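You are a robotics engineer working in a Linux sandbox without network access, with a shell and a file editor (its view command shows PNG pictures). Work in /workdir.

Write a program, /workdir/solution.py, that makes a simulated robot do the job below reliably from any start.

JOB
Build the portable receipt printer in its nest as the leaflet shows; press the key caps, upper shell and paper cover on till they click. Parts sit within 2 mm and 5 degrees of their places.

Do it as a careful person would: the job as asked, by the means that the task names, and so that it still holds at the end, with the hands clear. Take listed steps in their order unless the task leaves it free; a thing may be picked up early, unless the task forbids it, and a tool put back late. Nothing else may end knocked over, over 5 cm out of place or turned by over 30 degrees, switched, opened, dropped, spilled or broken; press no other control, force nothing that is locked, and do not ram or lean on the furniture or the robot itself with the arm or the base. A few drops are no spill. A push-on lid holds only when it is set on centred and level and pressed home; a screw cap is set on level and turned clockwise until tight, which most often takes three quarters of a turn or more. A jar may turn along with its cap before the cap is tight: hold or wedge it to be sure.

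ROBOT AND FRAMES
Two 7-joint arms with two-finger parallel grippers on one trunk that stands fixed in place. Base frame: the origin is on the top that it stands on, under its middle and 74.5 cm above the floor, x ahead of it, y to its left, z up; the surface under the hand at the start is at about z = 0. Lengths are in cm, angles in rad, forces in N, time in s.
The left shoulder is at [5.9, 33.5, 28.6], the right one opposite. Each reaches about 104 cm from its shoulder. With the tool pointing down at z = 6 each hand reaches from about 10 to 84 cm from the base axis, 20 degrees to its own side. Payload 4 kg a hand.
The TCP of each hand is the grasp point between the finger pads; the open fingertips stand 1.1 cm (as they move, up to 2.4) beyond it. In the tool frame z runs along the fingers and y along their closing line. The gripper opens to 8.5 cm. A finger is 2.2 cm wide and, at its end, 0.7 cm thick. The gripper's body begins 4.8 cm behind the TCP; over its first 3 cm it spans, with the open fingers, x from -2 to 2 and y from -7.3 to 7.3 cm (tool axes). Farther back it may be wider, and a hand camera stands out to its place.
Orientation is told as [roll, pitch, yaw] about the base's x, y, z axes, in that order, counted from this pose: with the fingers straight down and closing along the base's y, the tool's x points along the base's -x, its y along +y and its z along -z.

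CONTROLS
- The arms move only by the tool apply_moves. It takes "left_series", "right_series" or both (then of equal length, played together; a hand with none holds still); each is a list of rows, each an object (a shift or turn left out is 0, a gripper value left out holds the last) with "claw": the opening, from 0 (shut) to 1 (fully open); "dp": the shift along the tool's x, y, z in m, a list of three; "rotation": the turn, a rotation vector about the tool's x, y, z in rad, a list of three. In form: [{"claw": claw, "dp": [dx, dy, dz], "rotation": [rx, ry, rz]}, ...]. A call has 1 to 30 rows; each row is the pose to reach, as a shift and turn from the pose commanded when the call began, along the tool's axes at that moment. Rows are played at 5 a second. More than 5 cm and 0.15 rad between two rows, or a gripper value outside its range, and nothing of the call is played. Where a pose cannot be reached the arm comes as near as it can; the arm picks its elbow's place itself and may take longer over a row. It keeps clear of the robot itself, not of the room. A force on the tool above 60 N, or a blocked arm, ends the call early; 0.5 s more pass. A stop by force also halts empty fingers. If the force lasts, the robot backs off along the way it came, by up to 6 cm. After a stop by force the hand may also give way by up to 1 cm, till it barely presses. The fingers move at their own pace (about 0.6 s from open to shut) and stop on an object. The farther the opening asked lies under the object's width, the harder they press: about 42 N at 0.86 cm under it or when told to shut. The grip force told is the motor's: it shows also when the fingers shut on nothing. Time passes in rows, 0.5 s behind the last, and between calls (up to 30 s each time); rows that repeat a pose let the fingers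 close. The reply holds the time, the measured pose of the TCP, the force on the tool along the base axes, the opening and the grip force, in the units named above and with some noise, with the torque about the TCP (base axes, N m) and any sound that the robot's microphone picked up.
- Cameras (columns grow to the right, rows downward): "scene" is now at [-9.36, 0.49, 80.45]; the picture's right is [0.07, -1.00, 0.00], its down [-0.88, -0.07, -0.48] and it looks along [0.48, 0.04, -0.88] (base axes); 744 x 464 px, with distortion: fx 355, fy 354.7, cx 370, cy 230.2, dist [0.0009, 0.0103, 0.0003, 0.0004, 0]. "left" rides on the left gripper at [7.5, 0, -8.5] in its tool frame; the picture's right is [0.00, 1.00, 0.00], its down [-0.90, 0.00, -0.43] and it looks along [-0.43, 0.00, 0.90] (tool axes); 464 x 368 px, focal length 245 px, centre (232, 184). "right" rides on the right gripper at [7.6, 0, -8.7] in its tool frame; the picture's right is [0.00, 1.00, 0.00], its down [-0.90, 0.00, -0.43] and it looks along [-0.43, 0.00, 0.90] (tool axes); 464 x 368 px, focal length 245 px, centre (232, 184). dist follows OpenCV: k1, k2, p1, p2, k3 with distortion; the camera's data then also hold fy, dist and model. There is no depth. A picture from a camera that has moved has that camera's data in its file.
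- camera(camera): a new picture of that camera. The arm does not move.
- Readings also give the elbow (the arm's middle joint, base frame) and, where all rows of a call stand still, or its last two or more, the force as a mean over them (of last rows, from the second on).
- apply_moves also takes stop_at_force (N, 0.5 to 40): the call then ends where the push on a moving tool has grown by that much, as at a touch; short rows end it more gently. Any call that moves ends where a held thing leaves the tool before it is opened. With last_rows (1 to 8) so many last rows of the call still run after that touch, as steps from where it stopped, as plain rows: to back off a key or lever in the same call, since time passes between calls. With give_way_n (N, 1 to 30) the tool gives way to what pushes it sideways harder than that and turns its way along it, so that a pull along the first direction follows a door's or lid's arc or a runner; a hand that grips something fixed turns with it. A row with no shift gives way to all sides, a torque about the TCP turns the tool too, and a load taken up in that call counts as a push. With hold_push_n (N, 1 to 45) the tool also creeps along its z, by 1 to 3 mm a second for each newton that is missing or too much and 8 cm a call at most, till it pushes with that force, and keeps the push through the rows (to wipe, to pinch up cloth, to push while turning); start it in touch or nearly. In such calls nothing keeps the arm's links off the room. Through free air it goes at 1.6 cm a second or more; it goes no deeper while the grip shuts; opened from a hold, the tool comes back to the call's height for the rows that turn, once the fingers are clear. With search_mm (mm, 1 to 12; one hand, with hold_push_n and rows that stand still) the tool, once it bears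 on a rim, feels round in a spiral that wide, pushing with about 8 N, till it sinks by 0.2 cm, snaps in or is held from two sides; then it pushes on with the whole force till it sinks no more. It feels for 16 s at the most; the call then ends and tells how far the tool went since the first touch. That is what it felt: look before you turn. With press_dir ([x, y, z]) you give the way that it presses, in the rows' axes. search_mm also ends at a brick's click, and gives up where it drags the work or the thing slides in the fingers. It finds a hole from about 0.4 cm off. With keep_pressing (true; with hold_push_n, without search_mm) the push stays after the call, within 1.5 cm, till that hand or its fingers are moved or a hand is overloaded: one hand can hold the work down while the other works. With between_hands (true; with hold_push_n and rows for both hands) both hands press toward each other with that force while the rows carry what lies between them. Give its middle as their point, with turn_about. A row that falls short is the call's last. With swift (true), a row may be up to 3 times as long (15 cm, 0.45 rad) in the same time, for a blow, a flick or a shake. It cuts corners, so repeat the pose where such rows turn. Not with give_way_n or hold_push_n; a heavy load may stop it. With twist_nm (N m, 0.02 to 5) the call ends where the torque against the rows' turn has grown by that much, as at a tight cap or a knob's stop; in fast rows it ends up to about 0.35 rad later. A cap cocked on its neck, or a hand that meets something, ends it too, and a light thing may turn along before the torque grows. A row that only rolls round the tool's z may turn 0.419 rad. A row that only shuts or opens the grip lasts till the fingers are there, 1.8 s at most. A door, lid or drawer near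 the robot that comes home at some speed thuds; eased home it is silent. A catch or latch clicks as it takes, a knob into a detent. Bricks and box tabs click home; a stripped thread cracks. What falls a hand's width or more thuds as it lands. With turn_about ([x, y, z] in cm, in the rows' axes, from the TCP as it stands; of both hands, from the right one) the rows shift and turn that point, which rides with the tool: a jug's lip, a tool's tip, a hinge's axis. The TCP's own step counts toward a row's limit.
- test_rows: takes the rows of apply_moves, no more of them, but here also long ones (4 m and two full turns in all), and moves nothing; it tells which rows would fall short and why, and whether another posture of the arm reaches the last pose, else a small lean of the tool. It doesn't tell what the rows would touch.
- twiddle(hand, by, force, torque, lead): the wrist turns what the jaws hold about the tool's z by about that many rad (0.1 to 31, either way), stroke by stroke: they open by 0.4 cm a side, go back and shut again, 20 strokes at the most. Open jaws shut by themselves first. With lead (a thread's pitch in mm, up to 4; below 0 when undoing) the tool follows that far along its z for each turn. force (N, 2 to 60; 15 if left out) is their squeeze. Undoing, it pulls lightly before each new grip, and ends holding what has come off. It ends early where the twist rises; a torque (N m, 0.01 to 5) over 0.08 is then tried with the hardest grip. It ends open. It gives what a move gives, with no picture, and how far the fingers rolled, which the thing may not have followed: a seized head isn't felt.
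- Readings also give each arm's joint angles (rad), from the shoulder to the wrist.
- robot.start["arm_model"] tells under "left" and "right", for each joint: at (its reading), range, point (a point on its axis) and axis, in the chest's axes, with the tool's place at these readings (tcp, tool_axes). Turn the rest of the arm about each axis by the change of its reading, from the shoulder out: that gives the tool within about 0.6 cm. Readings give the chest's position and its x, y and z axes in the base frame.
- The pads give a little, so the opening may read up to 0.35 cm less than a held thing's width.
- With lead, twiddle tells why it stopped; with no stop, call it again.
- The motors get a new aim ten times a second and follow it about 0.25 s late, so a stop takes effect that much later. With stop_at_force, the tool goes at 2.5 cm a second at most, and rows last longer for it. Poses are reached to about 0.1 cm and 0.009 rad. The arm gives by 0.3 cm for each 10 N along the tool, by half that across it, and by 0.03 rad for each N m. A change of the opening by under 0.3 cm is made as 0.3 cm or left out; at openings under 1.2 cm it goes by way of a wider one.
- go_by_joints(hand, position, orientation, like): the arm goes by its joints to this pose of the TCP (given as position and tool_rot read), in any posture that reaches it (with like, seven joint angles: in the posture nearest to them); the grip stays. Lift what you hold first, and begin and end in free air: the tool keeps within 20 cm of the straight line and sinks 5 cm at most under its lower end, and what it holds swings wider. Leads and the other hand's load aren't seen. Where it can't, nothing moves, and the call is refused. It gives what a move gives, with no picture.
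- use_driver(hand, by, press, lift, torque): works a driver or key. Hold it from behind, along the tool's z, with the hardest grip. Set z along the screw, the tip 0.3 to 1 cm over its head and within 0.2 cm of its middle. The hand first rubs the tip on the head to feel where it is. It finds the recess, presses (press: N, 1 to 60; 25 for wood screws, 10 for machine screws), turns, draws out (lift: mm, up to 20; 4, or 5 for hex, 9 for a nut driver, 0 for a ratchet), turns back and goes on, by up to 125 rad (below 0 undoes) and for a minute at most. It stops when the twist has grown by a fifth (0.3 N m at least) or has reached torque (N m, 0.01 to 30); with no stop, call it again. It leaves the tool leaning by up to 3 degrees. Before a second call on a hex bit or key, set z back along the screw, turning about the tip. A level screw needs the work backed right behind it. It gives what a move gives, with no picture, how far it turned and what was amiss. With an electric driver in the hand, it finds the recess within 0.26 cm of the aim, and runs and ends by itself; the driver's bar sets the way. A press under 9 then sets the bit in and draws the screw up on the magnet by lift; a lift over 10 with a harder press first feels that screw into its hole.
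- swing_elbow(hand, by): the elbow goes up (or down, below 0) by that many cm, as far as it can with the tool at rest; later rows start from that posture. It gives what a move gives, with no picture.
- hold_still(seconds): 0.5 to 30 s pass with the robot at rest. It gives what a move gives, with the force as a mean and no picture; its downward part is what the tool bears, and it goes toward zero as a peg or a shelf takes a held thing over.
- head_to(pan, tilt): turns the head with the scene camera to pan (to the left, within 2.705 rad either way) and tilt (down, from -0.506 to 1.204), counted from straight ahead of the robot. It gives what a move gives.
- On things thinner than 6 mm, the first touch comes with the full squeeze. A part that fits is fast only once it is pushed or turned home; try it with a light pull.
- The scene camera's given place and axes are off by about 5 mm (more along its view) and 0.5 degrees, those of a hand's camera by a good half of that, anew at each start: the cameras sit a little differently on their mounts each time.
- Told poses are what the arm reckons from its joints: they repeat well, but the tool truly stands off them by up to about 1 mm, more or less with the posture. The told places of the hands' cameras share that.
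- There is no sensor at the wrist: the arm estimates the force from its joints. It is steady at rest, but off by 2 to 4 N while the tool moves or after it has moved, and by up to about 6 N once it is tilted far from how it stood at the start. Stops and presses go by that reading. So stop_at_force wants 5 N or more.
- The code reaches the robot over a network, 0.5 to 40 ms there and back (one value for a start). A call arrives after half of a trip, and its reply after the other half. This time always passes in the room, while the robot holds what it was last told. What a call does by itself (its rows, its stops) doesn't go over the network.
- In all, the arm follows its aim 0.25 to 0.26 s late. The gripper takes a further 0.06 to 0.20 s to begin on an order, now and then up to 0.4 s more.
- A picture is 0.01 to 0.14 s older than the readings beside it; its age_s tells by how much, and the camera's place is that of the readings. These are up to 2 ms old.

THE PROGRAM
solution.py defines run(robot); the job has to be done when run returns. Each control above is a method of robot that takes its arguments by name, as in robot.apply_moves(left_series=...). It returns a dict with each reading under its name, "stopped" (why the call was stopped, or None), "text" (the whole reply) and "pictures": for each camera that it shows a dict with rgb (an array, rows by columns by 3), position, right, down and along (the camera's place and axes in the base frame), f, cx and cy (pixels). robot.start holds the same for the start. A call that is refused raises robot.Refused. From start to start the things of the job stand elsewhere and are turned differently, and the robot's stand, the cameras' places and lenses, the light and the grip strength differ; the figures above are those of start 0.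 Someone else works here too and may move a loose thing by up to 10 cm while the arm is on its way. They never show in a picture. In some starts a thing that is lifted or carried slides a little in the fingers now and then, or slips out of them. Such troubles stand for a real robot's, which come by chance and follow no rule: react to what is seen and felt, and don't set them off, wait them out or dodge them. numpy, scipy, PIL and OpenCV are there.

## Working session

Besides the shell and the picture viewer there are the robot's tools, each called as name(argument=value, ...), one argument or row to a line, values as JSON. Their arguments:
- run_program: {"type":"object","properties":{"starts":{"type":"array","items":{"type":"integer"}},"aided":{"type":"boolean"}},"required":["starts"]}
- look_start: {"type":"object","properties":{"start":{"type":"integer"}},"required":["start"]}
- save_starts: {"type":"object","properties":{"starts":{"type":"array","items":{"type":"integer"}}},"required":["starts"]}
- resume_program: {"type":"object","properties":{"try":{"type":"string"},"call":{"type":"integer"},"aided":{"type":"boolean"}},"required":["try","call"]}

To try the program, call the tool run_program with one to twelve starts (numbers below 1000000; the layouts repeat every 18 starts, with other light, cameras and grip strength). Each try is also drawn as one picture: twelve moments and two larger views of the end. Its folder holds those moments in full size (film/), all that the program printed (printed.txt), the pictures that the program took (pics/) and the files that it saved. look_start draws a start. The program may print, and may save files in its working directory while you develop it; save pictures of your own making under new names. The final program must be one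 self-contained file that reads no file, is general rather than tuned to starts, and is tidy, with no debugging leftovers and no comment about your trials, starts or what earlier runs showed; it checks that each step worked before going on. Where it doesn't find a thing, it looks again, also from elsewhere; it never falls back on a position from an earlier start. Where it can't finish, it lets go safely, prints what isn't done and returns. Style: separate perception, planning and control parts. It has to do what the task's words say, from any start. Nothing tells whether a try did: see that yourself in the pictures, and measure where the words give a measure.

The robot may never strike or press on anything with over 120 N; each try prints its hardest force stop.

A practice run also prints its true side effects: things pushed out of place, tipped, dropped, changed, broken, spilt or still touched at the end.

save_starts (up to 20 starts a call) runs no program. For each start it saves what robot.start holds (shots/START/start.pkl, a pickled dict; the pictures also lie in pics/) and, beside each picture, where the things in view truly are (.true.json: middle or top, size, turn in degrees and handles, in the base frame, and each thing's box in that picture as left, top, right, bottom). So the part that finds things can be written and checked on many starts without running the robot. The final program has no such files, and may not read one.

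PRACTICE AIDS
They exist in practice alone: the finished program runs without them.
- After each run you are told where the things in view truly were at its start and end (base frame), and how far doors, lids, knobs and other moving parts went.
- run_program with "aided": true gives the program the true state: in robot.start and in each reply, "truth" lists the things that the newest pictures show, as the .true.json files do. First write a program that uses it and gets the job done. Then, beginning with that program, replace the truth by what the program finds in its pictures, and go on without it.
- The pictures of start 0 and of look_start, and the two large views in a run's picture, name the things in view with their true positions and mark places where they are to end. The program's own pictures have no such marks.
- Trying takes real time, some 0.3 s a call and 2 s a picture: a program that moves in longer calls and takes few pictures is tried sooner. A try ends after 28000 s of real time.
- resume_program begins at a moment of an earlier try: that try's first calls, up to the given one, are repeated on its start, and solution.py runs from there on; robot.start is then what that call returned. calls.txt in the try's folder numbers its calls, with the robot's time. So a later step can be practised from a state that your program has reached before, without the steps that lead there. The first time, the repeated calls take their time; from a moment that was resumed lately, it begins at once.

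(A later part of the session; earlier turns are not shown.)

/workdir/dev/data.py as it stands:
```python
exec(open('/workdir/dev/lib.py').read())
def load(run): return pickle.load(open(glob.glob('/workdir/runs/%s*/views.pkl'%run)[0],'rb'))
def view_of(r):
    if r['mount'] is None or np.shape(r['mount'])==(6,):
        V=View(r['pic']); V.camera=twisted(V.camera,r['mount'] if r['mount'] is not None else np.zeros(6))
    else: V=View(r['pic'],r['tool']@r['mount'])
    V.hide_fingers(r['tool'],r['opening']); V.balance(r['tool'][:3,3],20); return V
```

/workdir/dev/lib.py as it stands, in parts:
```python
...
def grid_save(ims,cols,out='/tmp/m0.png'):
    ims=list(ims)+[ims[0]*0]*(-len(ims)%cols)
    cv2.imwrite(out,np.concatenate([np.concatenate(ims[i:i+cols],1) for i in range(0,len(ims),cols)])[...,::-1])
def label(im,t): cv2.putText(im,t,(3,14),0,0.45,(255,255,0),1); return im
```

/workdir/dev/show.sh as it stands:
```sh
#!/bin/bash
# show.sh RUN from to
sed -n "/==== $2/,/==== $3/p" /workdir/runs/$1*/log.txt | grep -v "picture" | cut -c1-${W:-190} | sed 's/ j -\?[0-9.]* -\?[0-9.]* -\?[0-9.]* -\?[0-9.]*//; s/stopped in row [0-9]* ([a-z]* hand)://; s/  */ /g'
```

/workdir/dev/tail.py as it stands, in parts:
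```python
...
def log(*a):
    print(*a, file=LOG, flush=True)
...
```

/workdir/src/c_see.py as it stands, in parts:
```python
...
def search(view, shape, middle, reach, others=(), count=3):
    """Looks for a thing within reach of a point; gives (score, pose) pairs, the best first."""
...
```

```bash
cd /workdir; W=200 dev/show.sh 023_start167 "jack" battery | sed -n 1,62p
```

```text
==== jack at call 133
next_part jack
approach jack 
 [135] 253.0 r n6 [12.06, 1.62, 9.02] yaw -3.08 F [0.6, -0.4, -0.1] o 8.52 
 best jack q0.16 n5 [12.36 -6.48 0. ] vs truth [ 1.36 -7.88 -0.02] -168.8
 best jack q0.62 n15 [11.08 1.42 -0. ] vs truth [ 0.08 0.02 -0.03] -0.7
 fit jack q0.74 n15 [ 0.12 -0.03 -0. ] [ 0. -0. 0.] vs truth [ 0.08 0.02 -0.03] -0.7 | guess [ 0.2 -0. -0.03] -0.8
 fit battery q0.74 n30 [ 0.01 -0.03 0.01] [-0. 0. 0.] vs truth [ 0.09 -0.06 -0.04] -0.1 | guess [ 0.07 -0.03 -0.05] -0.1
take jack right cost 9.8 grip [-0.45 0. 0.55 1.57 1.3 ] open 3.1 tilt 0.25 final False
 [137] 257.7 r n5 [11.94, 1.66, 5.35] yaw -3.07 F [1.9, -0.2, 0.1] o 3.08 
 fit jack q0.63 n15 [-0. -0.01 0. ] [-0. -0. 2.8] vs truth [ 0.08 0.03 -0.03] 2.1 | guess [ 0.08 0.02 -0.03] -0.7
 [139] 259.3 r n5 stop_=8 [11.97, 1.61, 2.79] yaw -3.07 F [0.6, -1.5, 0.8] o 3.08 
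 [140] 260.6 r n2 [11.94, 1.62, 2.89] yaw -3.07 F [1.0, -1.6, 0.0] o 1.32 
 [141] 262.1 r n5 [11.98, 1.56, 9.47] yaw -3.07 F [1.1, 0.7, -0.7] o 1.32 
set_down right
 [143] 264.5 r n8 [19.77, 8.46, 9.41] yaw 2.36 F [0.6, -0.5, -1.2] o 1.32 
 [144] 266.4 r n7 [19.77, 8.39, 4.02] yaw 2.36 F [1.0, 0.6, 0.3] o 1.32 
 [145] 268.4 r n8 stop_=6 [19.82, 8.44, 2.83] yaw 2.36 F [1.2, -0.3, 1.8] o 1.32 FORCE 
 [146] 270.9 r n6 [19.83, 8.43, 8.94] yaw 2.35 F [1.2, 0.0, -1.5] o 8.52 
next_part jack
approach jack 
park left 
 [148] 276.4 r n25 [19.53, 8.75, 9.03] yaw -0.79 F [1.4, -2.4, 0.0] o 8.52 
 best jack q0.68 n14 [19.17 9.07 0. ] vs truth [-0.03 -0.03 -0.02] 0.6
 best jack q0.68 n14 [19.17 9.07 0. ] vs truth [-0.03 -0.03 -0.02] 0.6
 fit jack q0.72 n14 [ 0.08 -0.02 0. ] [0. 0. 0.6] vs truth [-0.03 -0.03 -0.02] 0.6 | guess [ 0.01 -0.09 -0.03] 0.0
take jack right cost 3.4 grip [-0.45 0. 0.55 1.57 1.3 ] open 3.1 tilt 0.00 final True
 [150] 280.5 r n4 [19.4, 8.68, 5.44] yaw -0.77 F [2.0, 0.0, 1.7] o 3.08 
 fit jack q0.67 n14 [-0.04 0.01 0. ] [ 0. 0. -1.2] vs truth [-0.01 -0.06 -0.02] -0.6 | guess [-0.03 -0.03 -0.02] 0.6
 [152] 282.1 r n5 stop_=8 [19.53, 8.72, 2.92] yaw -0.78 F [1.9, -0.9, 1.7] o 3.08 
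 [153] 283.4 r n2 [19.54, 8.72, 2.91] yaw -0.78 F [1.9, -0.9, 1.7] o 1.32 
 [154] 285.2 r n6 [19.5, 8.74, 9.56] yaw -0.78 F [1.7, -1.2, -2.2] o 1.32 
insert jack right cost 3.4 grip [-0.45 0. 0.55 1.57 1.3 ] open 3.1 tilt 0.00 final True
park left 
 [156] 289.6 r n19 [18.87, 15.25, 9.51] yaw -3.10 F [0.3, 0.0, -0.3] o 1.32 
 fit jack q0.67 n8 [-0.16 -0. 0.03] [ 0. -1.3 -0. ] vs truth [-0.09 -0.04 -0.19] 0.1 tilt 2 | guess [ 0.09 -0.03 -0.22] 0.1 tilt 2
 fit nest q0.36 n186 [-0.02 0.05 0. ] [ 0. -0. -0.] | guess 
 fit lower shell q0.32 n141 [0.13 0.12 0. ] [-0. -0. 0.5] vs truth [-0.25 0.22 -0.66] 1.5 tilt 5 | guess [-0.13 0.1 -0.66] 1.0 tilt 5
 [158] 291.7 r n4 [18.19, 24.28, 9.53] yaw -3.10 F [1.5, -0.5, -1.2] o 1.32 
 [159] 292.4 r n1 [18.15, 24.28, 9.47] yaw -3.10 F [1.5, -0.5, -1.4] o 1.32 
 fit nest q0.55 n130 [-0.01 0. 0.02] [-0. 0.1 -0. ] | guess 
 fit lower shell q0.49 n77 [ 0.06 0.04 -0. ] [ 0. -0. 0.1] vs truth [-0.17 0.15 -0.66] 1.1 tilt 5 | guess [-0.13 0.09 -0.66] 1.0 tilt 5
 CMP jack porch [0. 9.] diff [0.04 0.06] 0.10
 [161] 294.3 r n4 [18.91, 15.34, 9.55] yaw -3.10 F [1.3, 0.1, 0.1] o 1.32 
 [162] 296.6 r n9 [18.6, 24.35, 4.85] yaw -3.10 F [2.5, -0.3, 1.4] o 1.32 
 [163] 298.2 r n9 stop_=6 [18.58, 24.34, 4.73] yaw -3.10 F [2.5, -0.6, 1.8] o 1.32 FORCE 
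 [164] 305.9 r n2 hold_=8 press=[-0.006999942833473391, -0.0, 0.9999755001000413] searc=3 [18.91, 23.93, 3.92] yaw -3.12 F [1.5, 0.7, 0.4] o 1.32 it
 lowered True [0.32 0.38 0.03] [ 0.2 -0.4 0.6]
 [165] 308.7 r n6 [18.87, 23.87, 9.0] yaw -3.12 F [0.8, -0.3, 0.1] o 8.48 
 fit nest q0.49 n249 [-0.07 -0.02 -0.02] [-0. -0. -0.] | guess 
 fit jack q0.53 n13 [ 0.21 -0.32 -0.02] [ 0. 0. -0.4] vs truth [ 0.03 -0.07 -0. ] 1.7 | guess [-0.19 0.24 0.01] 2.0
 confirmed jack False [ 0.21 -0.32 -0.02] [ 0. 0. -0.4]
 TROUBLE in insert the jack did not stay in its place
free_hands 
next_part jack
find jack
view_of [19.33 23.93 1.02]
park left 
 [168] 312.3 r n13 [19.36, 23.94, 14.99] yaw -1.57 F [0.9, -0.9, -0.3] o 8.48 
 best jack q0.40 n5 [14.28 34.58 0. ] vs truth [-5.02 10.58 -1.02] 165.8
 best jack q0.48 n16 [19.35 23.96 1.02] vs truth [ 0.05 -0.04 -0. ] 0.1
view_of [19.33 23.93 1.02]
```

```bash
cd /workdir; W=190 dev/show.sh 023_start169 "display" roll | grep -v "fit [rgbc]\|best [rgbc]\|park" | sed -n 1,125p
```

```text
==== display at call 206
next_part display
approach display 
 [208] 484.5 l n25 [10.92, 3.23, 8.96] yaw -2.33 F [1.1, 1.3, 1.5] o 8.52 
 best display q0.24 n20 [8.28 0.36 0. ] vs truth [-2.22 -2.34 0.02] 1.8
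 best display q0.64 n20 [10.51 2.7 0.01] vs truth [0.01 0. 0.03] 0.1
 fit display q0.83 n20 [ 0. -0.04 0. ] [0. 0. 0.2] vs truth [0.01 0. 0.03] 0.1 | guess [-0.02 0.03 0.02] -0.1
take display left cost 9.6 grip [0. 0. 0.3 1.57 2. ] open 3.8 tilt 0.25 final False
 [210] 489.0 l n5 [10.88, 3.15, 5.14] yaw -2.32 F [1.1, -0.6, 0.6] o 3.84 
 fit display q0.79 n20 [0.01 0.03 0. ] [ 0. 0. -0.6] vs truth [-0. 0.03 0.03] -0.5 | guess [0.01 0. 0.03] 0.1
 [212] 490.8 l n5 stop_=8 [10.9, 3.11, 2.66] yaw -2.32 F [0.0, -1.9, -0.3] o 3.84 
 [213] 492.1 l n2 [10.9, 3.11, 2.65] yaw -2.32 F [-0.1, -1.2, 0.0] o 2.0 
 [214] 493.7 l n5 [10.98, 3.12, 9.25] yaw -2.32 F [0.4, -0.7, -0.1] o 2.0 
set_down left
 [216] 500.6 l n30 [23.56, 22.19, 9.2] yaw 2.21 F [-1.1, -0.5, 1.5] o 2.0 
 [217] 503.9 l n14 [29.57, 18.88, 9.26] yaw -2.36 F [0.0, -0.3, 0.4] o 2.0 
 [218] 505.8 l n7 [29.51, 18.83, 3.8] yaw -2.35 F [-0.1, -0.6, 4.4] o 2.0 
 [219] 507.7 l n8 stop_=6 [29.55, 18.85, 2.65] yaw -2.35 F [-0.2, 1.2, 3.0] o 2.0 FORCE 
 [220] 510.4 l n7 [29.53, 18.89, 9.0] yaw -2.36 F [-0.6, -0.7, 1.4] o 8.52 
next_part display
approach display 
 [222] 513.7 l n13 [29.15, 18.32, 9.01] yaw 2.36 F [-1.6, 0.6, 2.1] o 8.52 
 best display q0.29 n20 [30.51 17.22 0. ] vs truth [ 1.31 -1.28 0.02] 0.5
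 best display q0.64 n20 [29.14 18.45 0. ] vs truth [-0.06 -0.05 0.02] 0.1
 fit display q0.83 n20 [-0.01 -0.04 0. ] [-0. 0. 0.1] vs truth [-0.06 -0.05 0.02] 0.1 | guess [-0.04 -0.08 0.02] 0.0
take display left cost 2.1 grip [0. 0. 0.6 0. 3.4] open 5.2 tilt 0.00 final True
 [224] 516.9 l n5 [29.14, 18.46, 5.32] yaw 2.36 F [-1.0, -0.1, 1.4] o 5.24 
 fit display q0.83 n20 [-0.02 0.04 -0. ] [-0. 0. -0.3] vs truth [-0.02 -0.06 0.02] -0.3 | guess [-0.06 -0.05 0.02] 0.1
 [226] 518.6 l n5 stop_=8 [29.13, 18.43, 2.87] yaw 2.36 F [0.3, -0.2, -0.6] o 5.24 
 [227] 520.4 l n2 [29.11, 18.42, 2.86] yaw 2.36 F [0.4, -0.1, 1.2] o 3.4 
 [228] 522.1 l n6 [29.13, 18.46, 9.52] yaw 2.36 F [-0.9, -1.6, 0.5] o 3.4 
insert display left cost 2.1 grip [0. 0. 0.6 0. 3.4] open 5.2 tilt 0.00 final True
 [230] 523.4 l n3 [28.91, 13.38, 9.43] yaw 2.36 F [-1.8, -0.7, 1.6] o 3.4 
 fit display q0.47 n15 [-0. 0.03 0.12] [-2.7 -0. -0.3] vs truth [ 0.04 -0.06 0.11] -0.2 | guess [-0. -0.02 -0.01] 0.1
 fit display q0.79 n15 [-0. 0.09 0.26] [-4.7 -0. -0.5] vs truth [ 0.1 -0.12 0.25] -0.4 | guess [-0. -0.02 -0.01] 0.1
 SLID [ 0.1 -0. -0.26]
 fit nest q0.55 n267 [ 0.07 -0.09 0.04] [-0.1 -0. 0.1] | guess 
 [232] 525.8 l n4 [22.1, 7.33, 9.2] yaw 2.36 F [-2.1, -2.2, 0.6] o 3.4 
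 [233] 526.5 l n1 [22.13, 7.34, 9.21] yaw 2.36 F [-1.9, -2.1, 0.6] o 3.4 
 fit nest q0.64 n221 [-0.08 0.1 0.03] [ 0.2 0.2 -0.3] | guess 
 CMP display porch [ 0.8 -9.1] diff [-0.1 0.08] -0.26
 [235] 528.8 l n4 [28.95, 13.41, 9.44] yaw 2.36 F [0.2, -1.0, 2.1] o 3.4 
 [236] 531.1 l n9 [22.14, 7.27, 6.72] yaw 2.36 F [0.1, -0.6, 2.1] o 3.4 
 [237] 533.0 l n9 stop_=6 [22.2, 7.31, 6.14] yaw 2.36 F [0.6, -1.2, 2.7] o 3.4 FORCE 
 [238] 549.9 l n2 hold_=8 press=[-0.0868902910275923, -3.469446951953614e-18, 0.9962178864711978] searc=3 [22.26, 7.23, 6.12] yaw 2.37 F [3.5, 0.9, 10.2] o 3.4 the left 
 lowered False [ 0.14 -0.03 -0.32] [ 0.2 -1. -0.4]
 [239] 551.3 l n4 [22.05, 7.23, 8.98] yaw 2.35 F [0.1, -0.6, 0.7] o 3.4 
 [241] 553.1 l n6 [28.44, 13.71, 9.2] yaw 2.37 F [0.3, 0.3, 1.7] o 3.4 
 fit display q0.79 n15 [-0. 0.01 0.04] [ 0.1 0. -0.1] vs truth [ 0.07 -0.11 0.28] -1.1 tilt 5 | guess [ 0.06 -0.1 0.24] -1.0 tilt 5
 fit nest q0.51 n269 [-0.02 -0.16 0.02] [-0.1 0. -0.2] | guess 
 [243] 555.4 l n4 [21.98, 7.39, 9.1] yaw 2.36 F [-1.2, -0.2, 2.0] o 3.4 
 [244] 556.2 l n1 [22.01, 7.41, 9.1] yaw 2.36 F [-0.8, 0.0, 2.0] o 3.4 
 fit nest q0.54 n218 [-0.03 0.15 0.04] [ 0.2 0.1 -0.1] | guess 
 CMP display porch [ 0.4 -9. ] diff [-0.15 0.03] -0.13
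 [246] 558.4 l n4 [28.49, 13.73, 9.24] yaw 2.37 F [-1.0, -0.3, 1.9] o 3.4 
 [247] 560.8 l n9 [22.01, 7.44, 6.73] yaw 2.36 F [0.7, -0.4, 0.1] o 3.4 
 [248] 562.5 l n9 stop_=6 [22.12, 7.38, 6.13] yaw 2.36 F [-0.1, -1.1, 2.0] o 3.4 FORCE 
 [249] 579.6 l n2 hold_=8 press=[-0.08489768280241604, 0.001992778020485284, 0.9963876817236059] searc=3 [22.17, 7.39, 6.11] yaw 2.36 F [2.1, -4.5, 11.4] o 3.4 the left 
 lowered False [ 0.14 -0.08 -0.31] [ 0.1 -0.8 0. ]
 [250] 581.0 l n4 [21.98, 7.85, 8.89] yaw 2.34 F [1.1, 0.2, 0.3] o 3.4 
 TROUBLE in insert the display does not go into its place
free_hands 
 [251] 582.3 l n4 [21.97, 7.85, 11.91] yaw 2.34 F [1.1, -0.7, 3.6] o 3.4 
set_down left
 [253] 584.7 l n7 [34.61, 15.57, 9.18] yaw -3.14 F [0.9, -1.8, 1.4] o 3.4 
 [254] 586.6 l n7 [34.65, 15.53, 3.75] yaw -3.14 F [-1.3, -0.6, 0.2] o 3.4 
 [255] 588.3 l n8 stop_=6 [34.66, 15.5, 2.89] yaw -3.14 F [-0.4, -1.1, 2.6] o 3.4 FORCE 
 [256] 591.1 l n6 [34.64, 15.53, 9.0] yaw -3.13 F [-0.4, -1.1, 2.1] o 8.48 
next_part display
approach display 
 [258] 592.2 l n2 [34.93, 15.55, 9.0] yaw -3.13 F [0.5, -1.2, 1.5] o 8.48 
 best display q0.80 n20 [34.95 15.51 0. ] vs truth [0.05 0.01 0.02] 0.0
 best display q0.80 n20 [34.95 15.51 0. ] vs truth [0.05 0.01 0.02] 0.0
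 fit display q0.83 n20 [ 0.06 -0. 0. ] [-0. -0. 0.] vs truth [0.05 0.01 0.02] 0.0 | guess [0.05 0.07 0.02] -0.0
take display left cost 2.2 grip [0. 0. 0.6 0. 3.4] open 5.2 tilt 0.00 final True
 [260] 595.3 l n5 [34.91, 15.59, 5.37] yaw -3.13 F [0.5, -0.5, 1.7] o 5.2 
 fit display q0.83 n20 [-0.02 -0.03 -0. ] [-0. 0. 0.1] vs truth [0.01 0.03 0.02] 0.2 | guess [0.05 0.01 0.02] 0.0
 [262] 597.0 l n5 stop_=8 [34.88, 15.52, 2.81] yaw 3.14 F [-0.7, -0.6, 0.1] o 5.2 
 [263] 598.3 l n2 [34.93, 15.51, 2.85] yaw 3.14 F [-0.4, -0.7, 1.5] o 3.4 
 [264] 599.8 l n5 [34.9, 15.49, 9.5] yaw 3.14 F [0.1, 0.0, 1.5] o 3.4 
insert display left cost 2.2 grip [0. 0. 0.6 0. 3.4] open 5.2 tilt 0.00 final True
 [266] 601.9 l n7 [28.63, 13.57, 9.48] yaw 2.36 F [-0.3, 0.2, 0.0] o 3.4 
 fit display q0.63 n15 [-0. -0. 0.15] [-2.9 0. 0.2] vs truth [ 0.06 -0.06 0.11] 0.2 | guess [ 0.04 -0.04 -0.05] -0.0
 fit nest q0.69 n271 [-0.1 0.15 0.06] [-0.1 -0.1 -0.5] | guess 
 [268] 604.2 l n4 [22.34, 7.21, 9.44] yaw 2.35 F [1.3, 0.4, 1.6] o 3.4 
 [269] 604.9 l n1 [22.34, 7.21, 9.43] yaw 2.35 F [1.4, 0.4, 1.6] o 3.4 
 fit nest q0.63 n219 [0.02 0.07 0.02] [-0. 0.1 0.5] | guess 
 CMP display porch [-0.1 -8.9] diff [-0.07 -0.03] 0.50
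 [271] 607.1 l n4 [28.58, 13.56, 9.41] yaw 2.35 F [0.1, 0.2, 1.4] o 3.4 
 [272] 609.5 l n9 [22.33, 7.19, 7.01] yaw 2.34 F [-1.1, 0.7, 1.1] o 3.4 
 [273] 611.7 l n9 stop_=6 [22.43, 7.17, 6.08] yaw 2.35 F [-0.3, -0.6, 2.8] o 3.4 FORCE 
 lowered True [ 0.07 -0.04 -0.02] [0.2 0.1 0.1]
 [274] 613.8 l n5 [22.39, 7.24, 9.1] yaw 2.34 F [-0.4, -1.4, 0.8] o 8.52 
 fit nest q0.65 n316 [-0.05 0.05 0.05] [-0. -0.1 -0.2] | guess 
 fit display q0.80 n16 [-0. 0.01 0.06] [ 0. -0. -0.1] vs truth [-0.06 -0.02 -0.01] 0.2 | guess [-0.07 -0.01 -0.07] 0.3
 confirmed display True [-0. 0.01 0. ] [ 0. 0. -0.1]
==== upper shell at call 275
next_part upper shell
approach upper shell 
 [277] 617.3 l n10 [45.94, 33.17, 23.89] yaw -2.93 F [1.2, -0.7, 0.6] o 8.52 
 [279] 623.9 r n30 [-17.25, -6.75, 9.35] yaw 0.86 F [1.7, 0.4, -0.2] o 8.52 
 [280] 625.1 r n3 [-17.02, -5.29, 8.93] yaw 1.13 F [-2.8, -0.3, -1.7] o 8.52 
 best upper shell q0.75 n137 [-12.67 -7.36 0.03] vs truth [0.03 0.04 0.02] 0.8
 best upper shell q0.75 n137 [-12.66 -7.36 0.02] vs truth [0.04 0.04 0.01] 0.8
 fit upper shell q0.75 n137 [-0.01 -0.1 0.04] [ 0. -0. 0.1] vs truth [0.04 0.04 0.01] 0.8 | guess [-0.06 0.1 -0.03] 0.7
take upper shell right cost 6.0 grip [0. 4.64 2.05 1.57 4.66] open 6.5 tilt 0.00 final True
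 [282] 627.9 r n3 [-16.85, -5.4, 6.69] yaw 1.13 F [-1.0, 0.5, 1.3] o 6.52 
 fit upper shell q0.76 n132 [-0. 0. 0.02] [0.1 0. 0.1] vs truth [0.03 0.04 0.05] 0.9 | guess [0.03 0.04 0.02] 0.8
 [284] 629.7 r n5 stop_=8 [-16.85, -5.41, 4.23] yaw 1.13 F [-2.9, 0.2, -0.7] o 6.52 
 [285] 630.8 r n2 [-16.85, -5.4, 4.26] yaw 1.13 F [-1.6, 0.7, 1.3] o 4.72 
 [286] 632.3 r n5 [-16.84, -5.42, 10.82] yaw 1.13 F [-1.4, 1.1, -1.4] o 4.72 
insert upper shell right cost 6.0 grip [0. 4.64 2.05 1.57 4.66] open 6.5 tilt 0.00 final True
 [288] 638.1 r n30 [20.36, -14.13, 10.79] yaw -1.68 F [-0.6, 1.7, 0.0] o 3.72 the held thing left the tool 
 TROUBLE in insert the upper shell slipped out of the fingers
free_hands 
next_part upper shell
find upper shell
view_of [ 15.72 -13.65 0. ]
 [289] test left hand would fall short: row 14, 15, 16, 17 (row 14: the arm would meet the other arm; short by 2.3 cm and 0.087 rad; no clear posture reaches the last pose from here; it doe
 [291] 655.0 r n16 [15.73, -13.63, 14.97] yaw 2.61 F [0.0, 0.7, -0.3] o 8.52 
 best upper shell q0.50 n113 [ 14.25 -13.67 0.02] vs truth [-0.05 0.03 -0.29] -0.3 tilt 2
 best upper shell q0.29 n113 [ 15.41 -13.75 0. ] vs truth [ 1.11 -0.05 -0.31] 0.0 tilt 2
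view_of [ 15.72 -13.65 0. ]
 [294] 660.8 r n17 [15.77, -9.68, 14.97] yaw -1.57 F [-1.3, 1.8, -0.5] o 8.52 
 best upper shell q0.67 n137 [ 14.32 -13.81 0.02] vs truth [ 0.02 -0.1 -0.29] 1.1 tilt 2
```

```bash
cd /workdir; cat > /tmp/t4.py <<'E'
import glob,re,numpy as np
for f in sorted(glob.glob('/workdir/runs/0[12]*/log.txt')):
    L=open(f).read().split('\n')
    for i,l in enumerate(L):
        if l.startswith('insert '):
            name=re.match(r'insert (.*?) (left|right)',l).group(1)
            for j in range(i+1,min(i+14,len(L))):
                if L[j].strip().startswith('fit '+name) and '| guess [' in L[j]:
                    g=L[j].split('| guess ')[1]; v=np.array(g[1:g.index(']')].split(),float)
                    if name=='lower shell': v[2]+=0.26
                    slid=any('SLID' in x for x in L[j:j+3])
                    t=re.search(r'tilt (\d+)',g)
                    if np.linalg.norm(v)>0.2 or (t and int(t.group(1))>1) or slid: print(f[14:26],re.sub(' +',' ',L[j].strip())[4:].replace('vs truth','T')[:150],'SLID' if slid else '')
                    break
E
python3 /tmp/t4.py | tail -60; W=200 dev/show.sh 023_start167 "lower shell" jack | tail -22
```

```text
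016_start126 red cap q0.50 n8 [-0.02 -0.01 -0.02] [ 1.7 0. -0. ] T [ 0.07 0.04 -0.14] 0.0 tilt 3 | guess [ 0.05 0.01 -0.12] 0.0 tilt 3 
016_start127 printer module q0.66 n58 [ 0.02 -0.15 -0.27] [-1.4 -0.1 0.2] T [0.06 0.04 0.1 ] 0.4 | guess [-0.05 0.02 0.37] 0.1 
016_start127 green cap q0.55 n7 [ 0.05 -0.12 0.03] [-1.8 0. 0. ] T [-0.03 0.05 -0.12] 0.0 tilt 2 | guess [ 0.02 -0.05 -0.14] 0.0 tilt 2 
016_start128 red cap q0.55 n7 [ 0. -0.12 -0.02] [1. 0. 0.] T [ 0.07 -0.08 -0.26] 0.0 tilt 3 | guess [ 0.07 0.05 -0.24] 0.0 tilt 3 
016_start128 green cap q0.27 n7 [ 0.01 0.23 -0.05] [ 0.1 -0. -0. ] T [-0.08 -0.07 -0.26] 0.0 tilt 4 | guess [-0.17 -0.28 -0.21] 0.0 tilt 4 
016_start132 green cap q0.30 n6 [-0.01 -0.02 0.11] [0.6 0. 0. ] T [-0.06 -0.03 -0.01] 0.0 tilt 2 | guess [-0.05 -0.01 -0.12] 0.0 tilt 2 
018_start147 red cap q0.40 n6 [ 0.01 -0.06 -0.03] [ 2. 0. -0.] T [ 0.02 0.09 -0.14] 0.0 | guess [ 0.03 0. -0.11] 0.0 SLID
018_start147 green cap q0.55 n7 [-0.03 -0.13 -0.03] [-2. 0. 0.] T [-0.01 0.13 -0.18] 0.0 tilt 2 | guess [-0.04 0.02 -0.15] 0.0 tilt 2 
018_start152 green cap q0.60 n6 [ 0. -0.08 0.03] [-0.3 0. -0. ] T [-0.03 -0.04 -0.07] 0.0 tilt 2 | guess [-0.03 0.04 -0.1 ] 0.0 tilt 2 
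022_start165 battery q0.68 n21 [-0.01 0.13 0.03] [-0. -0.4 0.6] T [-0.11 0.2 0.04] 0.6 | guess [0.02 0.22 0.01] 0.0 
022_start165 printer module q0.63 n58 [ 0.02 -0.08 -0.14] [-1.7 0. 0. ] T [-0.05 0.08 0.07] 0.1 tilt 1 | guess [-0.09 0.06 0.21] 0.1 tilt 1 
022_start165 red cap q0.30 n6 [-0.02 -0.09 0.02] [-0.6 -0. 0. ] T [-0.04 -0.02 -0.03] 0.0 tilt 4 | guess [-0.02 0.06 -0.05] 0.0 tilt 4 
022_start165 roll q0.55 n16 [0.05 0.23 0.31] [0.2 0. 0.3] T [0.25 0.05 0.35] 0.5 | guess [0.03 0.1 0.04] 0.2 SLID
022_start170 lower shell q0.73 n107 [-0.02 -0.11 -0.4 ] [-3.8 -0.3 -0.2] T [ 0.04 0.07 -0.31] -0.6 tilt 4 | guess [0.07 0.05 0.09] -0.4 tilt 4 SLID
022_start170 green cap q0.55 n7 [-0.04 -0.08 -0.02] [-1.1 0. -0. ] T [ 0.09 0.07 -0.17] 0.0 tilt 2 | guess [ 0.05 -0. -0.15] 0.0 tilt 2 
022_start171 red cap q0.36 n7 [-0.03 -0.02 0. ] [-0.1 0. 0. ] T [ 0.06 -0.01 -0.15] 0.0 tilt 1 | guess [ 0.03 -0.03 -0.15] 0.0 tilt 1 SLID
022_start171 upper shell q0.77 n99 [-0.02 -0.14 0.01] [-0.3 0. 0.1] T [0.16 0.02 0. ] -0.1 | guess [ 0.29 -0. -0. ] -0.2 
022_start172 green cap q0.20 n6 [ 0.01 -0.08 0.04] [ 0.1 0. -0. ] T [ 0. -0.06 -0.02] 0.0 tilt 2 | guess [-0.01 0.02 -0.06] 0.0 tilt 2 
022_start174 red cap q0.42 n8 [-0.08 -0.2 0.02] [ 1.2 -0. -0. ] T [ 0.06 0.24 -0.18] 0.0 tilt 4 | guess [-0.02 0.03 -0.2 ] 0.0 tilt 4 SLID
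022_start174 green cap q0.36 n7 [ 0.03 -0.06 0.03] [0.6 0. 0. ] T [ 0.03 -0.04 0.01] 0.0 tilt 2 | guess [-0. 0.02 -0.02] 0.0 tilt 2 
022_start175 red cap q0.50 n6 [-0. -0.03 -0.04] [ 2.4 0. -0. ] T [ 0.05 0.02 -0.08] 0.0 | guess [ 0.05 -0.03 -0.04] 0.0 SLID
022_start176 red cap q0.40 n6 [-0.01 -0.06 -0.04] [-0.2 -0. 0. ] T [-0.01 -0. -0.04] 0.0 tilt 2 | guess [-0.02 -0.06 -0. ] 0.0 tilt 2 
022_start176 green cap q0.60 n6 [-0. -0.07 0.09] [-1.3 0. -0. ] T [-0. 0.03 -0.06] 0.0 tilt 2 | guess [-0. -0.03 -0.15] 0.0 tilt 2 
022_start178 lower shell q0.80 n117 [-0. -0.03 -0.01] [-0. -0.3 0.1] T [-0.11 -0.14 -0.18] 0.2 | guess [-0.09 -0.15 -0.16] 0.1 
022_start178 red cap q0.55 n7 [ 0.02 -0.18 0.17] [ 2.3 -0. 0. ] T [-0.14 -0. -0.13] 0.0 tilt 1 | guess [-0.12 -0.2 -0.29] 0.0 tilt 1 
022_start178 green cap q0.45 n7 [-0.02 -0.11 -0.01] [1.2 0. 0. ] T [-0.07 -0.04 -0.13] 0.0 tilt 1 | guess [-0.09 -0.16 -0.12] 0.0 tilt 1 
022_start178 cover q0.73 n11 [-0. -0.09 0.09] [ 3.4 -0.1 -0.6] T [-0.06 -0.01 0.1 ] -0.3 | guess [ 0.06 -0.02 0.01] 0.3 SLID
023_start167 lower shell q0.70 n112 [-0.04 -0.2 -0.55] [-5.1 0.3 -0.1] T [ 0.05 0.02 -0.31] 0.4 tilt 5 | guess [-0.05 0.05 0.24] 0.5 tilt 5 SLID
023_start167 jack q0.67 n8 [-0.16 -0. 0.03] [ 0. -1.3 -0. ] T [-0.09 -0.04 -0.19] 0.1 tilt 2 | guess [ 0.09 -0.03 -0.22] 0.1 tilt 2 
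023_start169 red cap q0.45 n7 [-0.01 -0.1 0.03] [ 2.8 -0. -0. ] T [-0. 0.03 -0.09] 0.0 tilt 2 | guess [-0.11 -0.06 -0.12] 0.0 tilt 2 SLID
023_start169 display q0.47 n15 [-0. 0.03 0.12] [-2.7 -0. -0.3] T [ 0.04 -0.06 0.11] -0.2 | guess [-0. -0.02 -0.01] 0.1 SLID
023_start180 green cap q0.40 n6 [ 0. -0.01 -0.01] [-0.1 -0. 0. ] T [-0.01 -0.04 -0.06] 0.0 tilt 3 | guess [-0.02 -0.04 -0.05] 0.0 tilt 3 
insert lower shell right cost 2.0 grip [-4.28 -2.1 1.12 0. 0.24] open 2.0 tilt 0.00 final True
park left 
 [122] 229.7 l n4 [-1.23, 64.17, 12.94] yaw 0.02 F [1.2, 1.5, 0.0] o 8.52 
 [124] 236.3 r n30 [15.34, 7.79, 10.12] yaw -3.13 F [1.3, -1.3, -1.2] o 0.24 
 fit lower shell q0.70 n112 [-0.04 -0.2 -0.55] [-5.1 0.3 -0.1] vs truth [ 0.05 0.02 -0.31] 0.4 tilt 5 | guess [-0.05 0.05 0.24] 0.5 tilt 5
 SLID [0.2 0.04 0.55]
 fit nest q0.69 n9 [ 0.04 0.1 -0. ] [-0. 0. -0.3] | guess 
 fit nest q0.69 n9 [ 0. -0. -0.] [-0. 0. -0.] | guess 
 [126] 238.5 r n6 [9.82, 19.58, 11.26] yaw -3.13 F [2.2, -4.5, 0.6] o 0.24 
 [127] 239.2 r n1 [9.82, 19.58, 11.28] yaw -3.14 F [2.3, -4.3, 0.7] o 0.24 
 fit nest q0.78 n47 [-0.05 -0.12 -0.01] [ 0. -0. 0.2] | guess 
 fit nest q0.80 n46 [-0. -0. -0.] [ 0. -0. -0.] | guess 
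 CMP lower shell porch [-0.5 12. ] diff [-0.13 -0.04] 0.15
 [129] 241.1 r n6 [15.26, 7.86, 10.24] yaw 3.14 F [1.6, 0.4, -0.2] o 0.24 
 [130] 243.8 r n11 [15.43, 19.6, 6.04] yaw -3.13 F [0.9, -5.0, 2.0] o 0.32 
 [131] 246.4 r n11 stop_=6 [15.32, 19.69, 4.71] yaw -3.13 F [0.9, -4.8, 3.3] o 0.36 FORCE 
 lowered True [-0.03 0.09 -0.05] [-0.2 0.2 -0.6]
 [132] 249.8 r n6 [15.32, 19.8, 8.94] yaw 3.14 F [0.2, 0.8, -0.2] o 8.52 
 fit nest q0.73 n70 [-0.05 -0.08 -0.02] [ 0. -0. 0.2] | guess 
 fit lower shell q0.43 n150 [0.09 0.14 0.13] [ 0.3 -0.9 1.9] vs truth [-0.12 0.08 -0.53] 1.0 tilt 5 | guess [ 0.01 0.01 -0.66] -0.9 tilt 5
 confirmed lower shell True [0.09 0.14 0. ] [ 0. -0. 1.9]
==== jack at call 133
```

```bash
cd /workdir; W=150 dev/show.sh 023_start169 "upper shell" roll | grep -v "fit [rgbc]\|best [rgbc]\|park\|test" | sed -n 30,75p; grep -n "overview" runs/023_*/log.txt; sed -n 1,/====/p runs/023_start169/log.txt | grep '^  \[' | grep -v "picture" | cut -c1-60 | head -30
```

```text
withdraw [ 15.72 -13.65 0. ]
look_round 
 [296] head_to {'pan': -0.40630241961637076, 'tilt': 1.15}
overview 4s
 upper shell [ 15.05 -13.51] vs truth [ 0.75 0.19 -0.31] -0.4 tilt 2 1
view_of [12.38 -3.87 0. ]
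 [299] 683.5 r n13 [12.37, -3.83, 15.04] yaw -3.14 F [0.0, 1.5, -1.8] o 8.52 
 best upper shell q0.50 n139 [ 14.39 -13.81 0.01] vs truth [ 0.09 -0.11 -0.3 ] 0.9 tilt 2
view_of [ 1.57 -14.27 0. ]
 [302] 716.1 r n10 [3.58, -10.85, 15.03] yaw -2.09 F [-0.4, 2.3, -0.4] o 8.52 
 best upper shell q0.65 n151 [ 14.47 -13.74 0.03] vs truth [ 0.17 -0.04 -0.28] 0.7 tilt 2
approach upper shell 
 [305] 730.8 l n15 [17.99, -13.94, 8.9] yaw 3.10 F [0.0, -0.4, 1.3] o 8.52 
 best upper shell q0.47 n143 [ 14.23 -13.58 0.04] vs truth [-0.07 0.12 -0.27] -1.3 tilt 2
 best upper shell q0.48 n143 [ 14.24 -13.73 0.06] vs truth [-0.06 -0.03 -0.25] 0.1 tilt 2
 fit upper shell q0.48 n143 [-0. -0.23 0.04] [-0. -0. -0.7] vs truth [-0.06 -0.03 -0.25] 0.1 tilt 2 | guess [ 0.17 -0.04 -0.28] 0.7 tilt 2
find upper shell
view_of [ 14.47 -13.74 0.03]
 [308] 743.7 l n17 [15.94, -14.82, 14.84] yaw 1.10 F [19.5, -28.0, -8.0] o 8.08 
 best upper shell q0.67 n151 [ 14.33 -13.62 0.02] vs truth [ 0.03 0.08 -0.29] -1.1 tilt 2
 best upper shell q0.69 n151 [ 14.32 -13.63 0.04] vs truth [ 0.02 0.07 -0.27] -1.1 tilt 2
 [311] 756.1 l n16 [16.46, -12.97, 9.12] yaw 3.02 F [-0.2, 0.6, 1.3] o 8.52 
 best upper shell q0.41 n138 [ 14.23 -13.76 0.03] vs truth [-0.07 -0.06 -0.28] 0.3 tilt 2
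 best upper shell q0.45 n138 [ 14.24 -13.75 0.07] vs truth [-0.06 -0.05 -0.24] 0.2 tilt 2
 fit upper shell q0.45 n138 [ 0.13 -0.08 0.03] [-0. -0. 1.3] vs truth [-0.06 -0.05 -0.24] 0.2 tilt 2 | guess [ 0.02 0.07 -0.27] -1.1 tilt 2
find upper shell
view_of [ 14.32 -13.63 0.04]
 [314] 769.9 l n16 [15.8, -14.79, 14.88] yaw 1.10 F [20.6, -29.1, -8.6] o 8.04 
 best upper shell q0.73 n151 [ 14.32 -13.6 0.01] vs truth [ 0.02 0.1 -0.3 ] -1.1 tilt 2
 best upper shell q0.74 n151 [ 14.31 -13.61 0.05] vs truth [ 0.01 0.09 -0.26] -1.1 tilt 2
 [317] 784.8 l n16 [16.34, -12.97, 9.06] yaw 3.01 F [-2.0, -0.2, 0.2] o 8.52 
 best upper shell q0.41 n138 [ 14.23 -13.6 0.03] vs truth [-0.07 0.1 -0.28] -1.3 tilt 2
 best upper shell q0.43 n138 [ 14.26 -13.68 0.1 ] vs truth [-0.04 0.02 -0.21] -0.5 tilt 2
 fit upper shell q0.43 n138 [ 0.07 -0.05 0.05] [-0. -0. 0.6] vs truth [-0.04 0.02 -0.21] -0.5 tilt 2 | guess [ 0.01 0.09 -0.26] -1.1 tilt 2
find upper shell
view_of [ 14.31 -13.61 0.05]
 [320] 794.8 l n16 [15.83, -14.64, 14.86] yaw 1.10 F [20.9, -31.5, -11.2] o 8.04 
 best upper shell q0.70 n151 [ 14.32 -13.61 0.01] vs truth [ 0.02 0.09 -0.3 ] -1.2 tilt 2
 best upper shell q0.74 n151 [ 14.3 -13.62 0.06] vs truth [ 0.01 0.08 -0.25] -1.1 tilt 2
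 [323] 810.2 l n16 [16.35, -12.99, 9.1] yaw 3.01 F [-0.2, -0.9, 0.1] o 8.52 
 best upper shell q0.42 n138 [ 14.28 -13.61 0.03] vs truth [-0.02 0.09 -0.28] -1.2 tilt 2
 best upper shell q0.46 n138 [ 14.3 -13.68 0.1 ] vs truth [ 0. 0.02 -0.21] -0.5 tilt 2
 fit upper shell q0.46 n138 [ 0.06 -0. 0.04] [-0.1 -0. 0.6] vs truth [ 0. 0.02 -0.21] -0.5 tilt 2 | guess [ 0.01 0.08 -0.25] -1.1 tilt 2
find upper shell
view_of [ 14.3 -13.62 0.06]
 [326] 823.9 l n16 [15.82, -14.76, 14.86] yaw 1.10 F [23.4, -29.5, -10.6] o 8.04 
runs/023_start167/log.txt:1:overview 23s
runs/023_start167/log.txt:119:overview 5s
runs/023_start167/log.txt:345:overview 8s
runs/023_start167/log.txt:569:overview 8s
runs/023_start169/log.txt:1:overview 21s
runs/023_start169/log.txt:101:overview 3s
runs/023_start169/log.txt:609:overview 4s
runs/023_start169/log.txt:926:overview 2s
runs/023_start180/log.txt:1:overview 19s
runs/023_start182/log.txt:1:overview 18s
  [1] 22.2 l swing_elbow  [46.85, 27.56, 24.85] yaw 0.00 F [
  [2] 23.1 r swing_elbow  [36.46, -9.22, 34.47] yaw 0.00 F [
  [4] 35.8 l n9  [23.69, 6.78, 9.42] yaw 0.52 F [0.0, 0.0, 0
  [7] 48.3 l n13  [23.75, 6.74, 16.99] yaw 2.09 F [-1.5, -0.
  [10] 59.8 l n13  [23.79, 6.78, 9.47] yaw -2.62 F [-0.6, -0
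  [13] 66.2 l n9  [38.0, 33.1, 13.06] yaw -1.64 F [0.7, 0.0,
  [15] 68.6 r n9  [23.15, 6.51, 9.47] yaw 0.00 F [-1.3, 1.4,
  [18] 72.7 r n17  [23.14, 6.45, 17.09] yaw -2.09 F [-2.1, 0
  [21] 76.0 r n13  [23.19, 6.47, 9.5] yaw 2.62 F [-1.5, 0.7,
  [24] 95.9 l n5  [34.53, 19.47, 15.02] yaw -2.09 F [-1.2, 0
  [27] 114.7 l n5  [52.35, 19.75, 14.93] yaw -2.10 F [-0.4, 
  [30] 129.2 l n5  [41.65, 6.97, 15.02] yaw -2.62 F [0.8, -0
  [33] 132.8 l n5  [44.23, 21.17, 24.04] yaw -2.29 F [0.0, 1
  [34] head_to {'pan': -1.1172104847266704, 'tilt': 1.15}
  [37] 197.1 l n9  [32.31, 51.01, 12.98] yaw -1.39 F [-0.1, 
  [39] 231.9 r n21  [-14.58, -25.37, 15.05] yaw -3.14 F [1.0
```

```bash
cd /workdir; grep -n "^  \[\(29[0-9]\|30[0-9]\)\]" runs/023_start169/log.txt | cut -c1-210; ls runs/023_start169/film runs/023_start169/pics | head -30; cat > /tmp/t5.py <<'E'
exec(open('/workdir/dev/data.py').read())
R=load('023_start169'); ims=[]
for r in R:
    if r['call'] in (306,309,303): ims.append(label(r['pic']['rgb'].copy(),str(r['call'])))
grid_save(ims,3)
E
python3 /tmp/t5.py
```

```text
591:  [291] 655.0 r n16  [15.73, -13.63, 14.97] yaw 2.61 F [0.0, 0.7, -0.3] o 8.52 j 1.1 0.1 0.0 -1.6  
592:  [292] picture right #68
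598:  [294] 660.8 r n17  [15.77, -9.68, 14.97] yaw -1.57 F [-1.3, 1.8, -0.5] o 8.52 j 1.0 0.1 -0.2 0.3  
599:  [295] picture right #69
607:  [296] head_to {'pan': -0.40630241961637076, 'tilt': 1.15}
608:  [297] picture scene #70
612:  [299] 683.5 r n13  [12.37, -3.83, 15.04] yaw -3.14 F [0.0, 1.5, -1.8] o 8.52 j 1.4 0.2 0.0 -1.3  
613:  [300] picture right #70
620:  [302] 716.1 r n10  [3.58, -10.85, 15.03] yaw -2.09 F [-0.4, 2.3, -0.4] o 8.52 j 1.4 0.1 -0.3 -0.7  
621:  [303] picture right #71
626:  [305] 730.8 l n15  [17.99, -13.94, 8.9] yaw 3.10 F [0.0, -0.4, 1.3] o 8.52 j 1.4 0.7 0.1 -1.2  
627:  [306] picture left #72
635:  [308] 743.7 l n17  [15.94, -14.82, 14.84] yaw 1.10 F [19.5, -28.0, -8.0] o 8.08 j 1.1 0.6 -0.4 0.4  
636:  [309] picture left #73
runs/023_start169/film:
00_0s.png
01_57s.png
02_128s.png
03_227s.png
04_289s.png
05_363s.png
06_477s.png
07_591s.png
08_714s.png
09_892s.png
10_1187s.png
11_1427s.png

runs/023_start169/pics:
000_left.json
000_left.png
000_right.json
000_right.png
000_scene.json
000_scene.png
007_left.json
007_left.png
011_left.json
011_left.png
015_left.json
015_left.png
021_right.json
021_right.png
025_right.json
```

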